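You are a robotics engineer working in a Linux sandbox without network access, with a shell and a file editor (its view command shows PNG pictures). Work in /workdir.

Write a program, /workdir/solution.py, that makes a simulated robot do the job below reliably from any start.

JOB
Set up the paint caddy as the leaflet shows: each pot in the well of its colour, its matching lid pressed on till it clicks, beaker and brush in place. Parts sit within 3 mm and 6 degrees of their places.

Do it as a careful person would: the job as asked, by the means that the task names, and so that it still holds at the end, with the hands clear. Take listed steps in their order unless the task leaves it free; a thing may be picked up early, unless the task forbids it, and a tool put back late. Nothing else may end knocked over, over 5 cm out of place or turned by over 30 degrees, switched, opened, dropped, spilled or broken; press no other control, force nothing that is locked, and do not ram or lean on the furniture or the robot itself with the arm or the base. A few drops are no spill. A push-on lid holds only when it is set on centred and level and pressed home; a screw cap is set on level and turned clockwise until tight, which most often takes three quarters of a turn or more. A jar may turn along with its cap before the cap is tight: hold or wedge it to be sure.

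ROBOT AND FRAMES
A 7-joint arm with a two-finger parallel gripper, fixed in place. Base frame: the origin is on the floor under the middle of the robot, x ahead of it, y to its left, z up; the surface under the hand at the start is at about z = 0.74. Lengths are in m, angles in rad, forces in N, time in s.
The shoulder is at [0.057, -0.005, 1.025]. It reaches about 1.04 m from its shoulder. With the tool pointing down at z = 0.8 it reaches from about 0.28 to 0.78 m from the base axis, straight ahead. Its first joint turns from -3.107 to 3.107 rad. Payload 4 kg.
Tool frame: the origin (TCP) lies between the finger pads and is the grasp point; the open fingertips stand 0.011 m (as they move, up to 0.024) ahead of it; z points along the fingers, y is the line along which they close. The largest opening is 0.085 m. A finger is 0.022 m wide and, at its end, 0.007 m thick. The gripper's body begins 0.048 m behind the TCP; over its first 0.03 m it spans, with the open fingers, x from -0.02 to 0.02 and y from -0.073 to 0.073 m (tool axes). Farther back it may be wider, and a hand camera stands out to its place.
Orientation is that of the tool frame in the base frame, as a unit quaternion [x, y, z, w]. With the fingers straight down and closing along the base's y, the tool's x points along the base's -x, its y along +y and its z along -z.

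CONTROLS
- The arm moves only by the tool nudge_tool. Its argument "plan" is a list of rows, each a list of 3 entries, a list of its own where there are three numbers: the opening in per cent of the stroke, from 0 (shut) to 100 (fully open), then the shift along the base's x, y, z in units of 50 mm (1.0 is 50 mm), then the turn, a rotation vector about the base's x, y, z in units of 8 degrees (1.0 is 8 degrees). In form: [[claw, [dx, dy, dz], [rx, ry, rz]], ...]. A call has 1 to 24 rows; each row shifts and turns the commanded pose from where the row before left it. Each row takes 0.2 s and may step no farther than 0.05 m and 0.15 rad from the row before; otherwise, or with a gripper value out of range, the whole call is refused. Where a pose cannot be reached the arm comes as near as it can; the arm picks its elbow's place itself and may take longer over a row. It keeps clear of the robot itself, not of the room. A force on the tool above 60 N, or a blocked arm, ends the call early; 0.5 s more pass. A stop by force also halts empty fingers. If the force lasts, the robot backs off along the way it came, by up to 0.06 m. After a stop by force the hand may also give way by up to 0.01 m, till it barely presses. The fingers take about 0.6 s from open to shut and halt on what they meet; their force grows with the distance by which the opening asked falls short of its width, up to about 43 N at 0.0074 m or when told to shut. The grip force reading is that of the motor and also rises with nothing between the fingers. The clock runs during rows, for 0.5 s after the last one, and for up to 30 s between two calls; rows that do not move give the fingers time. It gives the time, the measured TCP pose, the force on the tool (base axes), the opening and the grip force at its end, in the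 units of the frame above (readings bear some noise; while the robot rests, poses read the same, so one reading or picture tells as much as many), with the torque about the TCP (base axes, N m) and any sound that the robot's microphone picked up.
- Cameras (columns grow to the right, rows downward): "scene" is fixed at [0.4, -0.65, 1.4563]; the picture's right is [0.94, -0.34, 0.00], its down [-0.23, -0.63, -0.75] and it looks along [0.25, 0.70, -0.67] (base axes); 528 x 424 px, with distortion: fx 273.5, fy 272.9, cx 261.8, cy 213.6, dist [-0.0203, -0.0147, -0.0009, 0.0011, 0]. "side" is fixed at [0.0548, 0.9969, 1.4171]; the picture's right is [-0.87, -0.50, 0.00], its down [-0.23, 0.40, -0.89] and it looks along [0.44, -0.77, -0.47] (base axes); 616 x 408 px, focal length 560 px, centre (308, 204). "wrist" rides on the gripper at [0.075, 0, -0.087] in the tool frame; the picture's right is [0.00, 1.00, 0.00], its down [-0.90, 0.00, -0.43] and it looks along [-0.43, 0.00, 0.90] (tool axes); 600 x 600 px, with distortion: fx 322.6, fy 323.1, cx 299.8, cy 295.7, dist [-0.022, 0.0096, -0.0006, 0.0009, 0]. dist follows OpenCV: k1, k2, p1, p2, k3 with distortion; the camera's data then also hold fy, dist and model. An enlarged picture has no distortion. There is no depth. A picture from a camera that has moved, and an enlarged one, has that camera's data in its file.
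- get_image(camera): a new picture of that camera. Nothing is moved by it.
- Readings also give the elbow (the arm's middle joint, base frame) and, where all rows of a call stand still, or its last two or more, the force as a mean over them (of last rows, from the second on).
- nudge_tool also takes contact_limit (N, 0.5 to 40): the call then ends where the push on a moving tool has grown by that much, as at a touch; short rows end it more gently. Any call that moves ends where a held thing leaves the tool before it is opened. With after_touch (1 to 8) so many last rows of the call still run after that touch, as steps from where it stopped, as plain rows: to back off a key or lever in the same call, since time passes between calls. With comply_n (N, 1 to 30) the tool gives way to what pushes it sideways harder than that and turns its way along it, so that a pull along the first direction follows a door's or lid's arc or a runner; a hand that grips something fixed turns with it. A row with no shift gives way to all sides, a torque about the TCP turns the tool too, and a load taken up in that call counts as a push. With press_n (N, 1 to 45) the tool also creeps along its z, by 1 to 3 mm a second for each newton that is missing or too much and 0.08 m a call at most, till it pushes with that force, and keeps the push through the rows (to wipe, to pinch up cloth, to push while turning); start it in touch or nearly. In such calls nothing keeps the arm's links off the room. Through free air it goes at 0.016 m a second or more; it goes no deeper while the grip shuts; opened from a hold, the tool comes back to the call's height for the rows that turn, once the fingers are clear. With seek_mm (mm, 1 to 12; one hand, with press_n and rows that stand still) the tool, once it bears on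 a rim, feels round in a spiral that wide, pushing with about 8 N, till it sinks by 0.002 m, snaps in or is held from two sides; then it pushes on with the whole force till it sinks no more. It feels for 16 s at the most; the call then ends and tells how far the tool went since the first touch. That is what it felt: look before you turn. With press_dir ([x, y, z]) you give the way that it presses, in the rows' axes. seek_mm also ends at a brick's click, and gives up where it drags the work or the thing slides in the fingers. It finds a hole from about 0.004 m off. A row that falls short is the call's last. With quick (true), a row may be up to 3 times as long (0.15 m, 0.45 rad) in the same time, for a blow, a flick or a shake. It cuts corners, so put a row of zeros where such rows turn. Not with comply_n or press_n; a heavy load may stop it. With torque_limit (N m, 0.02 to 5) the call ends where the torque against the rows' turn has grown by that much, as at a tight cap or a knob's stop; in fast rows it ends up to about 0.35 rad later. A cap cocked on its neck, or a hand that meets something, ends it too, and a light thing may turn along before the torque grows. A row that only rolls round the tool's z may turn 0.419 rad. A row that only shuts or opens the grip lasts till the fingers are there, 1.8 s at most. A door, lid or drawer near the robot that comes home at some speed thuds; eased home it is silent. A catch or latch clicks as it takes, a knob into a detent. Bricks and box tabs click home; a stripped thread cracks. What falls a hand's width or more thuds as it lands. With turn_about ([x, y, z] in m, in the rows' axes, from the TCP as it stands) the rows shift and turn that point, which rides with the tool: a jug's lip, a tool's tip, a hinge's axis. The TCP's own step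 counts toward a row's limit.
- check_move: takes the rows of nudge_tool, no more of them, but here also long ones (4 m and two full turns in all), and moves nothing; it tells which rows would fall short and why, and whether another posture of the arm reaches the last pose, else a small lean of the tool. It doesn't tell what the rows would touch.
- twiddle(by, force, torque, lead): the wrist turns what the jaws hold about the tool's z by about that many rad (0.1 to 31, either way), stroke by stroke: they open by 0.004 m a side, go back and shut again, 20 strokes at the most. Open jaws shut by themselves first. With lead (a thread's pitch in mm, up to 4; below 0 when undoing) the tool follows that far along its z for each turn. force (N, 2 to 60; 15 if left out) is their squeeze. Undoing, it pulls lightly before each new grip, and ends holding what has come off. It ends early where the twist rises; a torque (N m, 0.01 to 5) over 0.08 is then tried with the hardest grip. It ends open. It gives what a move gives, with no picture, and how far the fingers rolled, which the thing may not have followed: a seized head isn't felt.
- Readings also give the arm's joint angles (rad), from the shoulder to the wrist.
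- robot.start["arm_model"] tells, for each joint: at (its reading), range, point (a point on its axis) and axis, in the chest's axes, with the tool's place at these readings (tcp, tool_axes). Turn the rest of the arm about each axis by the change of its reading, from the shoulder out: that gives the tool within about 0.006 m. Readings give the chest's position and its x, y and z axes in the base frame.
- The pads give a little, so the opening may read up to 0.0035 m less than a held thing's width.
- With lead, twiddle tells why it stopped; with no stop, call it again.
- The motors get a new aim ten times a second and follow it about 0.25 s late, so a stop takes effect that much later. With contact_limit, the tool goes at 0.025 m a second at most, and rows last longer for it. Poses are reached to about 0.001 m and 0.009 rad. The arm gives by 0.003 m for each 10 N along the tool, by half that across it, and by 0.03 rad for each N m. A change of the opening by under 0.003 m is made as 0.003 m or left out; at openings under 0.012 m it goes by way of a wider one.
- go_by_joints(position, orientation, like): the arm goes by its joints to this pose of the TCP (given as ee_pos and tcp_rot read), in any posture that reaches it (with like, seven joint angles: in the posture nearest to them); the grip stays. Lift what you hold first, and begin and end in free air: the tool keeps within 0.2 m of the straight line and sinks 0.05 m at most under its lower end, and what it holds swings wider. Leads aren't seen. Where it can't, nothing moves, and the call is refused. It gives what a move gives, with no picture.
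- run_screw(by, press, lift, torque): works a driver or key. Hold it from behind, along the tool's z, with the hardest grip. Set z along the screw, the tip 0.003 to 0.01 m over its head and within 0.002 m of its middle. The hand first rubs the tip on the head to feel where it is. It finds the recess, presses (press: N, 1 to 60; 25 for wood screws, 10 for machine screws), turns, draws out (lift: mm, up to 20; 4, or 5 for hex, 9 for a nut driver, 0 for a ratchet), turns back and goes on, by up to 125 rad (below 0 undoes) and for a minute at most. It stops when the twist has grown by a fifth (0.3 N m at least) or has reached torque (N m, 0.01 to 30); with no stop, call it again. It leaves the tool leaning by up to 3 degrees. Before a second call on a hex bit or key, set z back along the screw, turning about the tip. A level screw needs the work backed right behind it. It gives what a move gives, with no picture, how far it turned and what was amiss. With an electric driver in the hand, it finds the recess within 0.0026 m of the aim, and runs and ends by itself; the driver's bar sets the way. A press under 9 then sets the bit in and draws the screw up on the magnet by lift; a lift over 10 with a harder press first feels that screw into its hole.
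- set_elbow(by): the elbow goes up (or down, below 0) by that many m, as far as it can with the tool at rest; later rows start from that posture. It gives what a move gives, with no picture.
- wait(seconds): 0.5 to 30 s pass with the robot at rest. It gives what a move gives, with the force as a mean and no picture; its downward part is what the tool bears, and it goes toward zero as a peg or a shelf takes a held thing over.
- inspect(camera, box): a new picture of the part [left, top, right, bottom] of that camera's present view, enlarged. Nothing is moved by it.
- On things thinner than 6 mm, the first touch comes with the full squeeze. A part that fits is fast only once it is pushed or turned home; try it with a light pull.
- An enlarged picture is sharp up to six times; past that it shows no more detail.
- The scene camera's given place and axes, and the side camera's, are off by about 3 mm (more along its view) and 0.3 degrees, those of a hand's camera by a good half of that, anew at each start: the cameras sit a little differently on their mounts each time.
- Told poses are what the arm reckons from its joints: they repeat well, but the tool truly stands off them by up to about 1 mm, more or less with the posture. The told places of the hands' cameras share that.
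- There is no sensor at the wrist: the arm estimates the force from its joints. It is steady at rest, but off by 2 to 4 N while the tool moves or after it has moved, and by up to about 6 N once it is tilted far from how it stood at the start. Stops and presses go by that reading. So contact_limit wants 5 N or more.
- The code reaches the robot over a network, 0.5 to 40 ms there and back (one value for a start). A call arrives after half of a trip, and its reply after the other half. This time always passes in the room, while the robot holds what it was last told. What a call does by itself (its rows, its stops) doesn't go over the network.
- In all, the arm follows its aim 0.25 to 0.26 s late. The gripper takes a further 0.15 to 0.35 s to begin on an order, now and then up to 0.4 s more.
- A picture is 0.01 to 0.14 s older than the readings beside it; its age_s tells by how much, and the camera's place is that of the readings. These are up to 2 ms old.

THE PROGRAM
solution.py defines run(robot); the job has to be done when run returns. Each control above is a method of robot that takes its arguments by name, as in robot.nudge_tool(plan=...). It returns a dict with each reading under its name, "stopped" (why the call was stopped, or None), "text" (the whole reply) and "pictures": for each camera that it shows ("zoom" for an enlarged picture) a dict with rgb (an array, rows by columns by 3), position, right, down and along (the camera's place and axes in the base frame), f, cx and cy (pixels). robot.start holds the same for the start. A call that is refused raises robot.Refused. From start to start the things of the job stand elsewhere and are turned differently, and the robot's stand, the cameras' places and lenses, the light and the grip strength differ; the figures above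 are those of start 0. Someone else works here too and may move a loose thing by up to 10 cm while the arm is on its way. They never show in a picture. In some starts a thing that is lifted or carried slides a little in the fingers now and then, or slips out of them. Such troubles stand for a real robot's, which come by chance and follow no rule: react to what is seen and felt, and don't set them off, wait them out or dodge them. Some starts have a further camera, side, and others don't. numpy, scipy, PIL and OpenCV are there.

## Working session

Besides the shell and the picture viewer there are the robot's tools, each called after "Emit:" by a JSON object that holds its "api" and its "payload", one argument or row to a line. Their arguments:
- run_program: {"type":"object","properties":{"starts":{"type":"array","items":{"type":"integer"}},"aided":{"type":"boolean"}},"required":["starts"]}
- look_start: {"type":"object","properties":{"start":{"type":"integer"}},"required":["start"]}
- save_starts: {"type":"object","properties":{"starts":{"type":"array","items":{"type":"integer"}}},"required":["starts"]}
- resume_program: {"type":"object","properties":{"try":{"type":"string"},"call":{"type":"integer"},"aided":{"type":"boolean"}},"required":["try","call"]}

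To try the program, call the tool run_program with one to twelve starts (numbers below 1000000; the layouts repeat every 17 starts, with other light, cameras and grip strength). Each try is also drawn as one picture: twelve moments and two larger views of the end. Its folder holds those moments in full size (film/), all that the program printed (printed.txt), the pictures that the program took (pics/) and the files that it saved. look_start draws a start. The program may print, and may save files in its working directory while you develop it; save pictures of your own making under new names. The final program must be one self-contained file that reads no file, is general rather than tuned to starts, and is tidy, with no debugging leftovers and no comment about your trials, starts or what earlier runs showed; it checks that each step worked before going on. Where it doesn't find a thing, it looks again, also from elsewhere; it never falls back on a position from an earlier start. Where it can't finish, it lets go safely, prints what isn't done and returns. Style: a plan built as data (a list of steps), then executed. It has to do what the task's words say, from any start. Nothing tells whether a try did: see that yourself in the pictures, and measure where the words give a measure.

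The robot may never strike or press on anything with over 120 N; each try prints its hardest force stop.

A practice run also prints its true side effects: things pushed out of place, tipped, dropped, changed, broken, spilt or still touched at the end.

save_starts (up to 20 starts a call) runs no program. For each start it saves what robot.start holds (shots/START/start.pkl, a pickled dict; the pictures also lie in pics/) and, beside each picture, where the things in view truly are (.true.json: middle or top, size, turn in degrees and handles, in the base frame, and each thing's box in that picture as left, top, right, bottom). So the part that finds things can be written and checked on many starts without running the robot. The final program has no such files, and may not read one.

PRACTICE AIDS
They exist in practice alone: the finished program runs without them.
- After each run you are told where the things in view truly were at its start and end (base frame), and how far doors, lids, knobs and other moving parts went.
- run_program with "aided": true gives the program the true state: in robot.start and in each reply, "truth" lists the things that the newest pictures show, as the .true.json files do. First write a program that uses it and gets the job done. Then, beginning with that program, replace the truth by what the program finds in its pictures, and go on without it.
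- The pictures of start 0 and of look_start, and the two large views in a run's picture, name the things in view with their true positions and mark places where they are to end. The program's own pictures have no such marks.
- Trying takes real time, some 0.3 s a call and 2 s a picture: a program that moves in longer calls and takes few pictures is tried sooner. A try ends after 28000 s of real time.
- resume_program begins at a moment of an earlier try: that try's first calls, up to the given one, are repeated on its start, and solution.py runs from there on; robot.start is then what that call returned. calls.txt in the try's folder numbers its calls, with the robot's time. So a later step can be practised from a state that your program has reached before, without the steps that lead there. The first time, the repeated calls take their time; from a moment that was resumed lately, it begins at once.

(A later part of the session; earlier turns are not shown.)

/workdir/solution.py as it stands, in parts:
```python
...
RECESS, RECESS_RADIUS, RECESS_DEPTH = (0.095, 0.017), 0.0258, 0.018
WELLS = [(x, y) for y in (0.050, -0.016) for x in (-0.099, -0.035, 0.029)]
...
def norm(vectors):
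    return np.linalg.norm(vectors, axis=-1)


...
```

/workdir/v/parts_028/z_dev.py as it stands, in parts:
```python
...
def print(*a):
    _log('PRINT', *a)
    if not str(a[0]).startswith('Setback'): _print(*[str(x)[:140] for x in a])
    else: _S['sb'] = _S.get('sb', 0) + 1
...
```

View /workdir/runs/028_start2412/film.png

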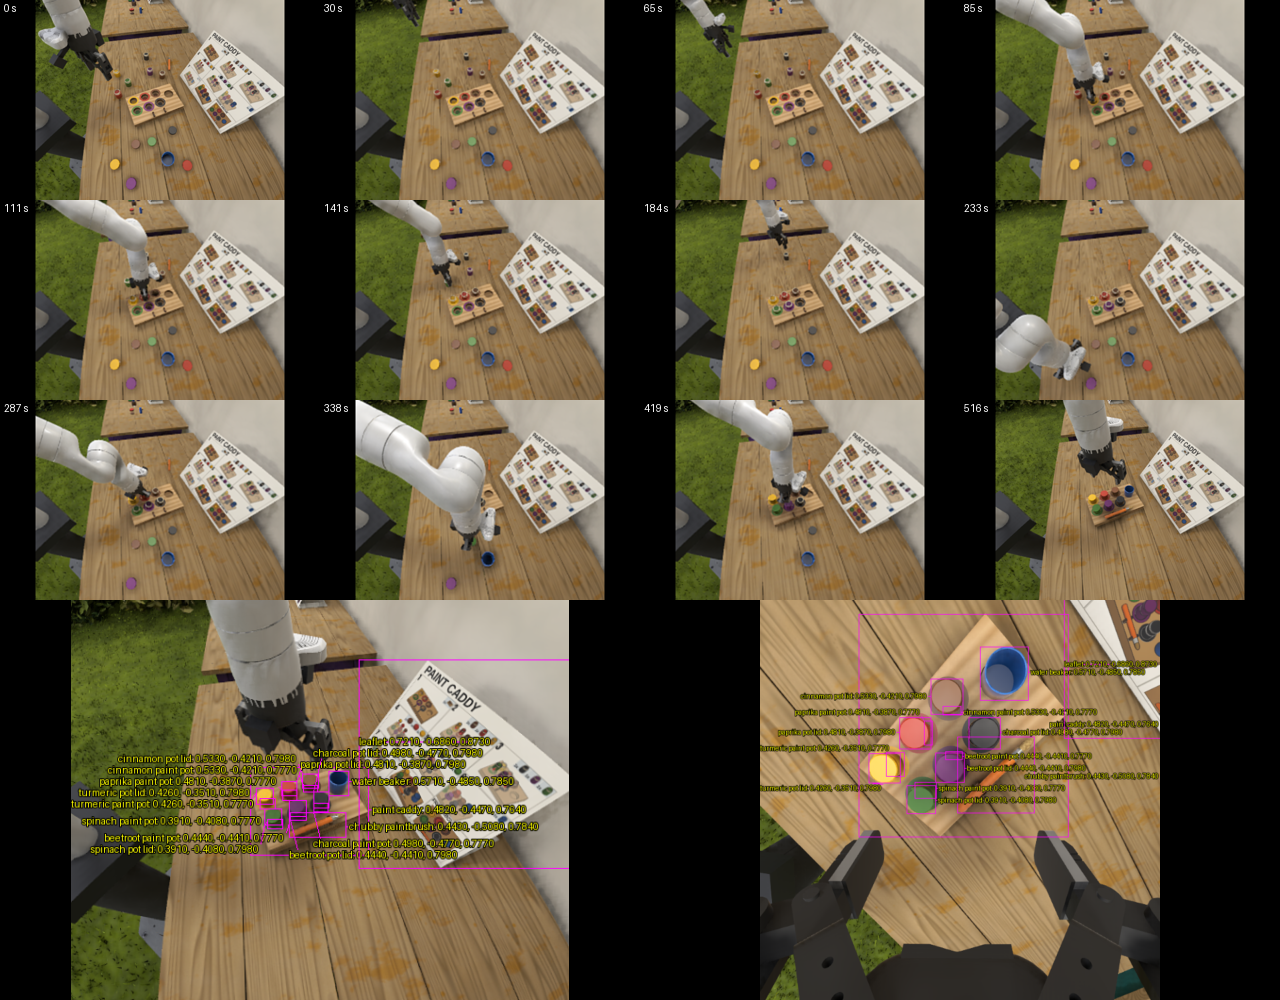

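Emit:
{"api": "run_program", "payload": {
  "starts": [2413,2414,2415,2416,2417]
}}

```text
start 2413: the program ran to its end; ended at 413 s after 308 calls; force stops 0; side effects: none; picture: runs/029_start2413/film.png
truly, at the start (base frame, m): paint caddy middle [0.565, -0.1, 0.764], turned -90.0 degrees; turmeric paint pot middle [0.477, 0.169, 0.763], turned -107.0 degrees; paprika paint pot middle [0.428, -0.077, 0.763], turned 28.0 degrees; cinnamon paint pot middle [0.329, 0.185, 0.763], turned -92.0 degrees; spinach paint pot middle [0.513, 0.284, 0.763], turned 32.0 degrees; beetroot paint pot middle [0.377, 0.09, 0.763], turned 49.0 degrees; charcoal paint pot middle [0.71, 0.12, 0.763], turned 86.0 degrees; water beaker middle [0.379, -0.421, 0.771], turned 57.0 degrees; chubby paintbrush middle [0.76, 0.205, 0.747], turned 165.0 degrees; turmeric pot lid middle [0.557, -0.34, 0.747], turned 84.0 degrees; paprika pot lid middle [0.454, -0.514, 0.747], turned -87.0 degrees; cinnamon pot lid middle [0.543, -0.421, 0.747], turned 112.0 degrees; spinach pot lid middle [0.698, -0.185, 0.747], turned 41.0 degrees; beetroot pot lid middle [0.358, -0.241, 0.747], turned -118.0 degrees; charcoal pot lid middle [0.624, -0.374, 0.747], turned 27.0 degrees
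truly, at the end (base frame, m): paint caddy middle [0.565, -0.1, 0.764], turned -90.0 degrees; turmeric paint pot middle [0.616, -0.001, 0.777], turned -129.0 degrees; paprika paint pot middle [0.616, -0.066, 0.777], turned -12.0 degrees; cinnamon paint pot middle [0.615, -0.13, 0.777], turned -169.0 degrees; spinach paint pot middle [0.55, -0.001, 0.777], turned 0.0 degrees; beetroot paint pot middle [0.55, -0.065, 0.777], turned -4.0 degrees; charcoal paint pot middle [0.548, -0.128, 0.777], turned 31.0 degrees; water beaker middle [0.582, -0.196, 0.785], turned 44.0 degrees; chubby paintbrush middle [0.493, -0.1, 0.784], turned -90.0 degrees; turmeric pot lid middle [0.616, -0.001, 0.798], turned 73.0 degrees; paprika pot lid middle [0.616, -0.066, 0.798], turned -86.0 degrees; cinnamon pot lid middle [0.615, -0.13, 0.798], turned 110.0 degrees; spinach pot lid middle [0.55, -0.001, 0.798], turned 102.0 degrees; beetroot pot lid middle [0.55, -0.065, 0.798], turned -131.0 degrees; charcoal pot lid middle [0.548, -0.128, 0.798], turned 16.0 degrees; leaflet middle [0.883, -0.07, 0.873], turned -98.0 degrees
The caddy is set up.

start 2414: the program ran to its end; ended at 439 s after 327 calls; force stops 0; side effects: none; picture: runs/029_start2414/film.png
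truly, at the start (base frame, m): paint caddy middle [0.655, 0.029, 0.764], turned 4.0 degrees; turmeric paint pot middle [0.826, 0.257, 0.763], turned -22.0 degrees; paprika paint pot middle [0.454, 0.08, 0.763], turned 21.0 degrees; cinnamon paint pot middle [0.576, 0.218, 0.763], turned -68.0 degrees; spinach paint pot middle [0.577, 0.294, 0.763], turned 24.0 degrees; beetroot paint pot middle [0.388, 0.282, 0.763], turned -164.0 degrees; charcoal paint pot middle [0.655, 0.351, 0.763], turned -145.0 degrees; water beaker middle [0.541, -0.232, 0.771], turned 85.0 degrees; chubby paintbrush middle [0.691, 0.195, 0.747], turned 153.0 degrees; turmeric pot lid middle [0.635, -0.347, 0.747], turned 6.0 degrees; paprika pot lid middle [0.613, -0.163, 0.747], turned -97.0 degrees; cinnamon pot lid middle [0.458, -0.039, 0.747], turned -163.0 degrees; spinach pot lid middle [0.715, -0.181, 0.747], turned -176.0 degrees; beetroot pot lid middle [0.752, -0.289, 0.747], turned -71.0 degrees; charcoal pot lid middle [0.495, -0.384, 0.747], turned 132.0 degrees
truly, at the end (base frame, m): paint caddy middle [0.655, 0.029, 0.764], turned 4.0 degrees; turmeric paint pot middle [0.554, 0.072, 0.777], turned -122.0 degrees; paprika paint pot middle [0.618, 0.077, 0.777], turned 18.0 degrees; cinnamon paint pot middle [0.68, 0.081, 0.777], turned -84.0 degrees; spinach paint pot middle [0.557, 0.006, 0.777], turned -53.0 degrees; beetroot paint pot middle [0.622, 0.012, 0.777], turned -158.0 degrees; charcoal paint pot middle [0.685, 0.015, 0.777], turned -129.0 degrees; water beaker middle [0.749, 0.054, 0.785], turned 160.0 degrees; chubby paintbrush middle [0.661, -0.043, 0.784], turned 4.0 degrees; turmeric pot lid middle [0.554, 0.072, 0.798], turned 2.0 degrees; paprika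 pot lid middle [0.618, 0.077, 0.798], turned -117.0 degrees; cinnamon pot lid middle [0.68, 0.081, 0.798], turned -125.0 degrees; spinach pot lid middle [0.557, 0.006, 0.798], turned -118.0 degrees; beetroot pot lid middle [0.622, 0.012, 0.798], turned -1.0 degrees; charcoal pot lid middle [0.685, 0.015, 0.798], turned -145.0 degrees; leaflet middle [0.965, -0.034, 0.873], turned -90.0 degrees
The caddy is set up.

start 2415: the program ran to its end; ended at 423 s after 314 calls; force stops 0; side effects: none; picture: runs/029_start2415/film.png
truly, at the start (base frame, m): paint caddy middle [0.352, -0.318, 0.764], turned 130.0 degrees; turmeric paint pot middle [0.804, -0.193, 0.763], turned 90.0 degrees; paprika paint pot middle [0.625, -0.251, 0.763], turned 131.0 degrees; cinnamon paint pot middle [0.744, -0.143, 0.763], turned 39.0 degrees; spinach paint pot middle [0.755, -0.011, 0.763], turned 92.0 degrees; beetroot paint pot middle [0.713, -0.23, 0.763], turned 29.0 degrees; charcoal paint pot middle [0.687, -0.359, 0.763], turned 108.0 degrees; water beaker middle [0.182, -0.674, 0.771], turned 40.0 degrees; chubby paintbrush middle [0.445, -0.11, 0.747], turned -167.0 degrees; turmeric pot lid middle [0.226, -0.57, 0.747], turned -82.0 degrees; paprika pot lid middle [0.316, -0.558, 0.747], turned 16.0 degrees; cinnamon pot lid middle [0.615, -0.392, 0.747], turned 92.0 degrees; spinach pot lid middle [0.44, -0.562, 0.747], turned -55.0 degrees; beetroot pot lid middle [0.125, -0.42, 0.747], turned -145.0 degrees; charcoal pot lid middle [0.272, -0.482, 0.747], turned -60.0 degrees
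truly, at the end (base frame, m): paint caddy middle [0.352, -0.318, 0.764], turned 130.0 degrees; turmeric paint pot middle [0.376, -0.425, 0.777], turned -40.0 degrees; paprika paint pot middle [0.336, -0.376, 0.777], turned 101.0 degrees; cinnamon paint pot middle [0.296, -0.327, 0.777], turned 42.0 degrees; spinach paint pot middle [0.427, -0.383, 0.777], turned 3.0 degrees; beetroot paint pot middle [0.387, -0.334, 0.777], turned -42.0 degrees; charcoal paint pot middle [0.346, -0.284, 0.777], turned 49.0 degrees; water beaker middle [0.279, -0.256, 0.785], turned 71.0 degrees; chubby paintbrush middle [0.408, -0.272, 0.784], turned 130.0 degrees; turmeric pot lid middle [0.376, -0.425, 0.798], turned -18.0 degrees; paprika pot lid middle [0.336, -0.376, 0.798], turned -2.0 degrees; cinnamon pot lid middle [0.296, -0.327, 0.798], turned 119.0 degrees; spinach pot lid middle [0.427, -0.383, 0.798], turned -15.0 degrees; beetroot pot lid middle [0.387, -0.334, 0.798], turned -154.0 degrees; charcoal pot lid middle [0.346, -0.284, 0.798], turned -83.0 degrees
The caddy is set up.

start 2416: the program ran to its end; ended at 423 s after 318 calls; force stops 0; side effects: none; picture: runs/029_start2416/film.png
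truly, at the start (base frame, m): paint caddy middle [0.434, -0.489, 0.764], turned 54.0 degrees; turmeric paint pot middle [0.633, -0.378, 0.763], turned 64.0 degrees; paprika paint pot middle [0.348, -0.356, 0.763], turned -21.0 degrees; cinnamon paint pot middle [0.643, -0.162, 0.763], turned -57.0 degrees; spinach paint pot middle [0.447, -0.157, 0.763], turned 130.0 degrees; beetroot paint pot middle [0.531, -0.129, 0.763], turned 46.0 degrees; charcoal paint pot middle [0.586, -0.231, 0.763], turned 31.0 degrees; water beaker middle [0.266, -0.423, 0.771], turned -38.0 degrees; chubby paintbrush middle [0.786, -0.11, 0.747], turned -147.0 degrees; turmeric pot lid middle [0.395, -0.301, 0.747], turned 120.0 degrees; paprika pot lid middle [0.292, -0.661, 0.747], turned -1.0 degrees; cinnamon pot lid middle [0.329, -0.729, 0.747], turned 72.0 degrees; spinach pot lid middle [0.081, -0.435, 0.747], turned -132.0 degrees; beetroot pot lid middle [0.075, -0.626, 0.747], turned 172.0 degrees; charcoal pot lid middle [0.194, -0.392, 0.747], turned 8.0 degrees
truly, at the end (base frame, m): paint caddy middle [0.434, -0.489, 0.764], turned 54.0 degrees; turmeric paint pot middle [0.336, -0.541, 0.777], turned 35.0 degrees; paprika paint pot middle [0.373, -0.488, 0.777], turned -57.0 degrees; cinnamon paint pot middle [0.411, -0.436, 0.777], turned -123.0 degrees; spinach paint pot middle [0.389, -0.58, 0.777], turned 91.0 degrees; beetroot paint pot middle [0.427, -0.528, 0.777], turned -25.0 degrees; charcoal paint pot middle [0.465, -0.476, 0.777], turned -26.0 degrees; water beaker middle [0.476, -0.402, 0.785], turned 12.0 degrees; chubby paintbrush middle [0.493, -0.532, 0.784], turned 54.0 degrees; turmeric pot lid middle [0.336, -0.541, 0.798], turned 85.0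 degrees; paprika pot lid middle [0.373, -0.488, 0.798], turned -17.0 degrees; cinnamon pot lid middle [0.411, -0.436, 0.798], turned 166.0 degrees; spinach pot lid middle [0.389, -0.58, 0.798], turned -120.0 degrees; beetroot pot lid middle [0.427, -0.528, 0.798], turned 174.0 degrees; charcoal pot lid middle [0.465, -0.476, 0.798], turned -16.0 degrees; leaflet middle [0.755, -0.562, 0.873], turned -149.0 degrees
The caddy is set up.

start 2417: the program ran to its end; ended at 519 s after 353 calls; force stops 0; side effects: none; picture: runs/029_start2417/film.png
truly, at the start (base frame, m): paint caddy middle [0.495, 0.053, 0.764], turned -168.0 degrees; turmeric paint pot middle [0.738, 0.435, 0.763], turned 58.0 degrees; paprika paint pot middle [0.695, 0.234, 0.763], turned 10.0 degrees; cinnamon paint pot middle [0.639, 0.438, 0.763], turned -106.0 degrees; spinach paint pot middle [0.491, 0.213, 0.763], turned 27.0 degrees; beetroot paint pot middle [0.526, 0.282, 0.763], turned -97.0 degrees; charcoal paint pot middle [0.731, 0.168, 0.763], turned 154.0 degrees; water beaker middle [0.74, -0.107, 0.771], turned 99.0 degrees; chubby paintbrush middle [0.412, 0.44, 0.747], turned -145.0 degrees; turmeric pot lid middle [0.747, -0.021, 0.747], turned 15.0 degrees; paprika pot lid middle [0.521, -0.281, 0.747], turned -135.0 degrees; cinnamon pot lid middle [0.689, 0.095, 0.747], turned 63.0 degrees; spinach pot lid middle [0.666, -0.117, 0.747], turned 58.0 degrees; beetroot pot lid middle [0.41, -0.099, 0.747], turned 89.0 degrees; charcoal pot lid middle [0.568, -0.127, 0.747], turned -60.0 degrees
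truly, at the end (base frame, m): paint caddy middle [0.495, 0.053, 0.764], turned -168.0 degrees; turmeric paint pot middle [0.601, 0.024, 0.777], turned -47.0 degrees; paprika paint pot middle [0.54, 0.011, 0.777], turned -8.0 degrees; cinnamon paint pot middle [0.476, -0.002, 0.777], turned -82.0 degrees; spinach paint pot middle [0.59, 0.089, 0.777], turned -35.0 degrees; beetroot paint pot middle [0.525, 0.076, 0.777], turned -73.0 degrees; charcoal paint pot middle [0.463, 0.062, 0.777], turned -67.0 degrees; water beaker middle [0.405, 0.018, 0.785], turned -24.0 degrees; chubby paintbrush middle [0.481, 0.123, 0.784], turned -169.0 degrees; turmeric pot lid middle [0.601, 0.024, 0.798], turned 110.0 degrees; paprika pot lid middle [0.54, 0.011, 0.798], turned -131.0 degrees; cinnamon pot lid middle [0.476, -0.002, 0.798], turned -19.0 degrees; spinach pot lid middle [0.59, 0.089, 0.798], turned 123.0 degrees; beetroot pot lid middle [0.525, 0.076, 0.798], turned -172.0 degrees; charcoal pot lid middle [0.463, 0.062, 0.798], turned 8.0 degrees
Setback: the arm was stopped in row 7: the held thing left the tool; the commanded pose is now the measured one
Setback: the charcoal pot needs another grip
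The caddy is set up.
```

```bash
cd /workdir && python3 - <<'EOF'
import numpy as np
from solution import WELLS, RECESS
T={
2413:[(.565,-.1,-90),(.616,-.001),(.616,-.066),(.615,-.13),(.55,-.001),(.55,-.065),(.548,-.128),(.582,-.196),(.493,-.1,-90)],
2414:[(.655,.029,4),(.554,.072),(.618,.077),(.68,.081),(.557,.006),(.622,.012),(.685,.015),(.749,.054),(.661,-.043,4)],
2415:[(.352,-.318,130),(.376,-.425),(.336,-.376),(.296,-.327),(.427,-.383),(.387,-.334),(.346,-.284),(.279,-.256),(.408,-.272,130)],
2416:[(.434,-.489,54),(.336,-.541),(.373,-.488),(.411,-.436),(.389,-.58),(.427,-.528),(.465,-.476),(.476,-.402),(.493,-.532,54)],
2417:[(.495,.053,-168),(.601,.024),(.54,.011),(.476,-.002),(.59,.089),(.525,.076),(.463,.062),(.405,.018),(.481,.123,-169)]}
G=np.array(WELLS+[RECESS,(0,-.072)])
for k,(c,*p) in T.items():
    a=np.radians(c[2]); R=np.array([[np.cos(a),-np.sin(a)],[np.sin(a),np.cos(a)]])
    e=1000*np.linalg.norm(G@R.T+c[:2]-np.array([q[:2] for q in p]),axis=1)
    print(k,np.round(e,1),'max %.1f mm'%e.max(),'brush yaw off',p[-1][2]-c[2])
EOF
grep -c "left the tool" runs/028_*/printed.txt runs/029_*/printed.txt | grep -v ":0"; grep -c "another grip" runs/028_*/printed.txt runs/029_*/printed.txt | grep -v ":0"; cmp solution.py runs/029_start2417/solution.py && echo "same file as tried"
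```

```text
2413 [1.  1.4 1.  1.  1.  1.4 1.  0. ] max 1.4 mm brush yaw off 0
2414 [1.2 1.5 0.5 0.4 1.6 0.1 1.5 1. ] max 1.6 mm brush yaw off 0
2415 [1.7 1.  1.3 1.1 0.6 1.5 1.1 0.9] max 1.7 mm brush yaw off 0
2416 [1.4 0.1 0.4 1.5 1.4 1.5 0.2 1. ] max 1.5 mm brush yaw off 0
2417 [1.4 0.5 1.  1.5 0.9 0.7 1.5 1.1] max 1.5 mm brush yaw off -1
runs/028_start2403/printed.txt:1
runs/028_start2407/printed.txt:2
runs/028_start2408/printed.txt:1
runs/028_start2411/printed.txt:1
runs/028_start2412/printed.txt:3
runs/029_start2417/printed.txt:1
runs/028_start2403/printed.txt:1
runs/028_start2407/printed.txt:1
runs/028_start2411/printed.txt:1
runs/029_start2417/printed.txt:1
same file as tried
```

View /workdir/runs/029_start2417/film.png

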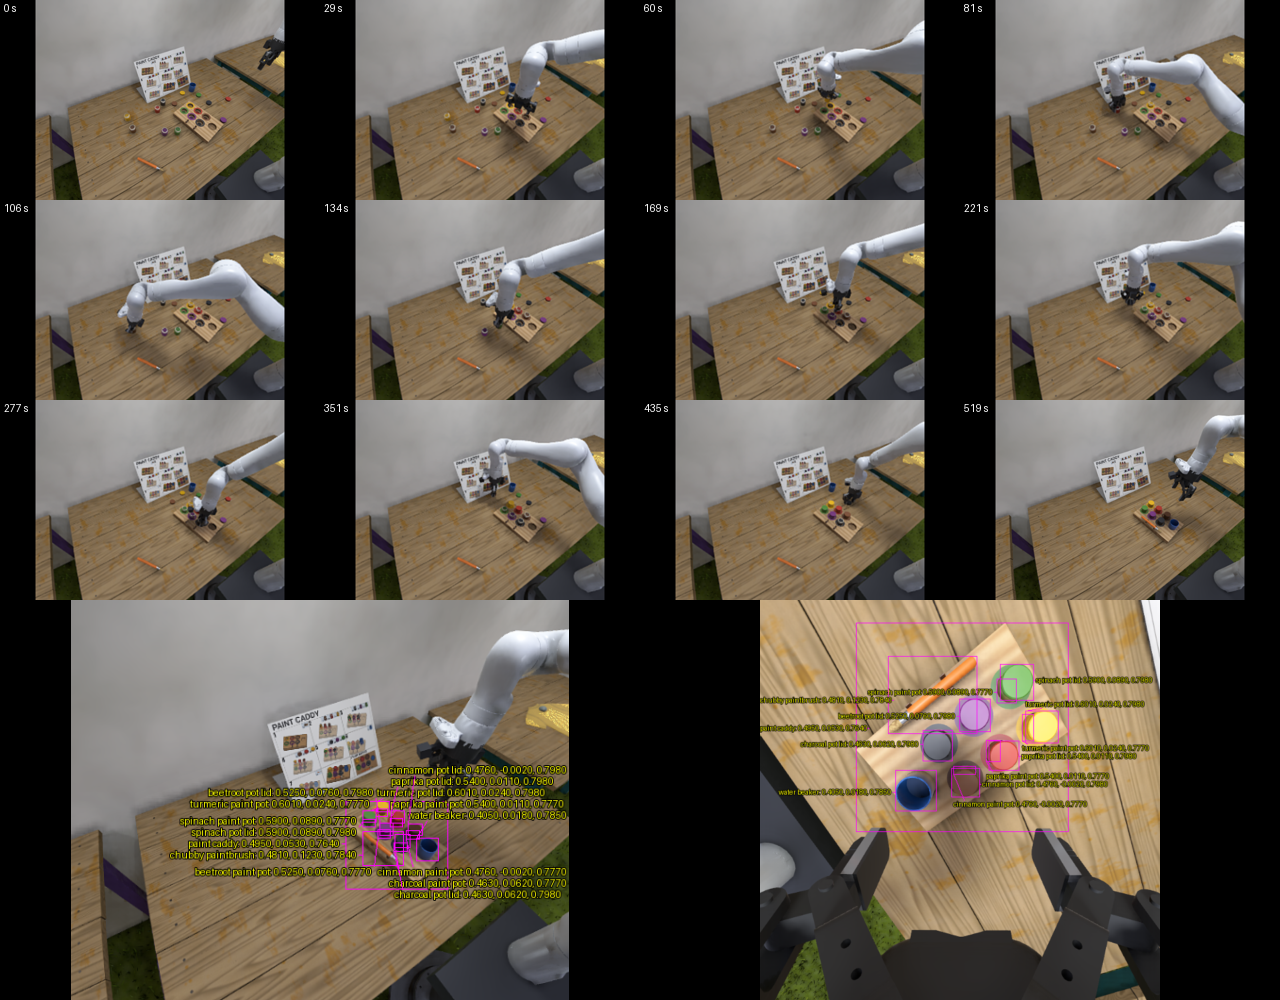

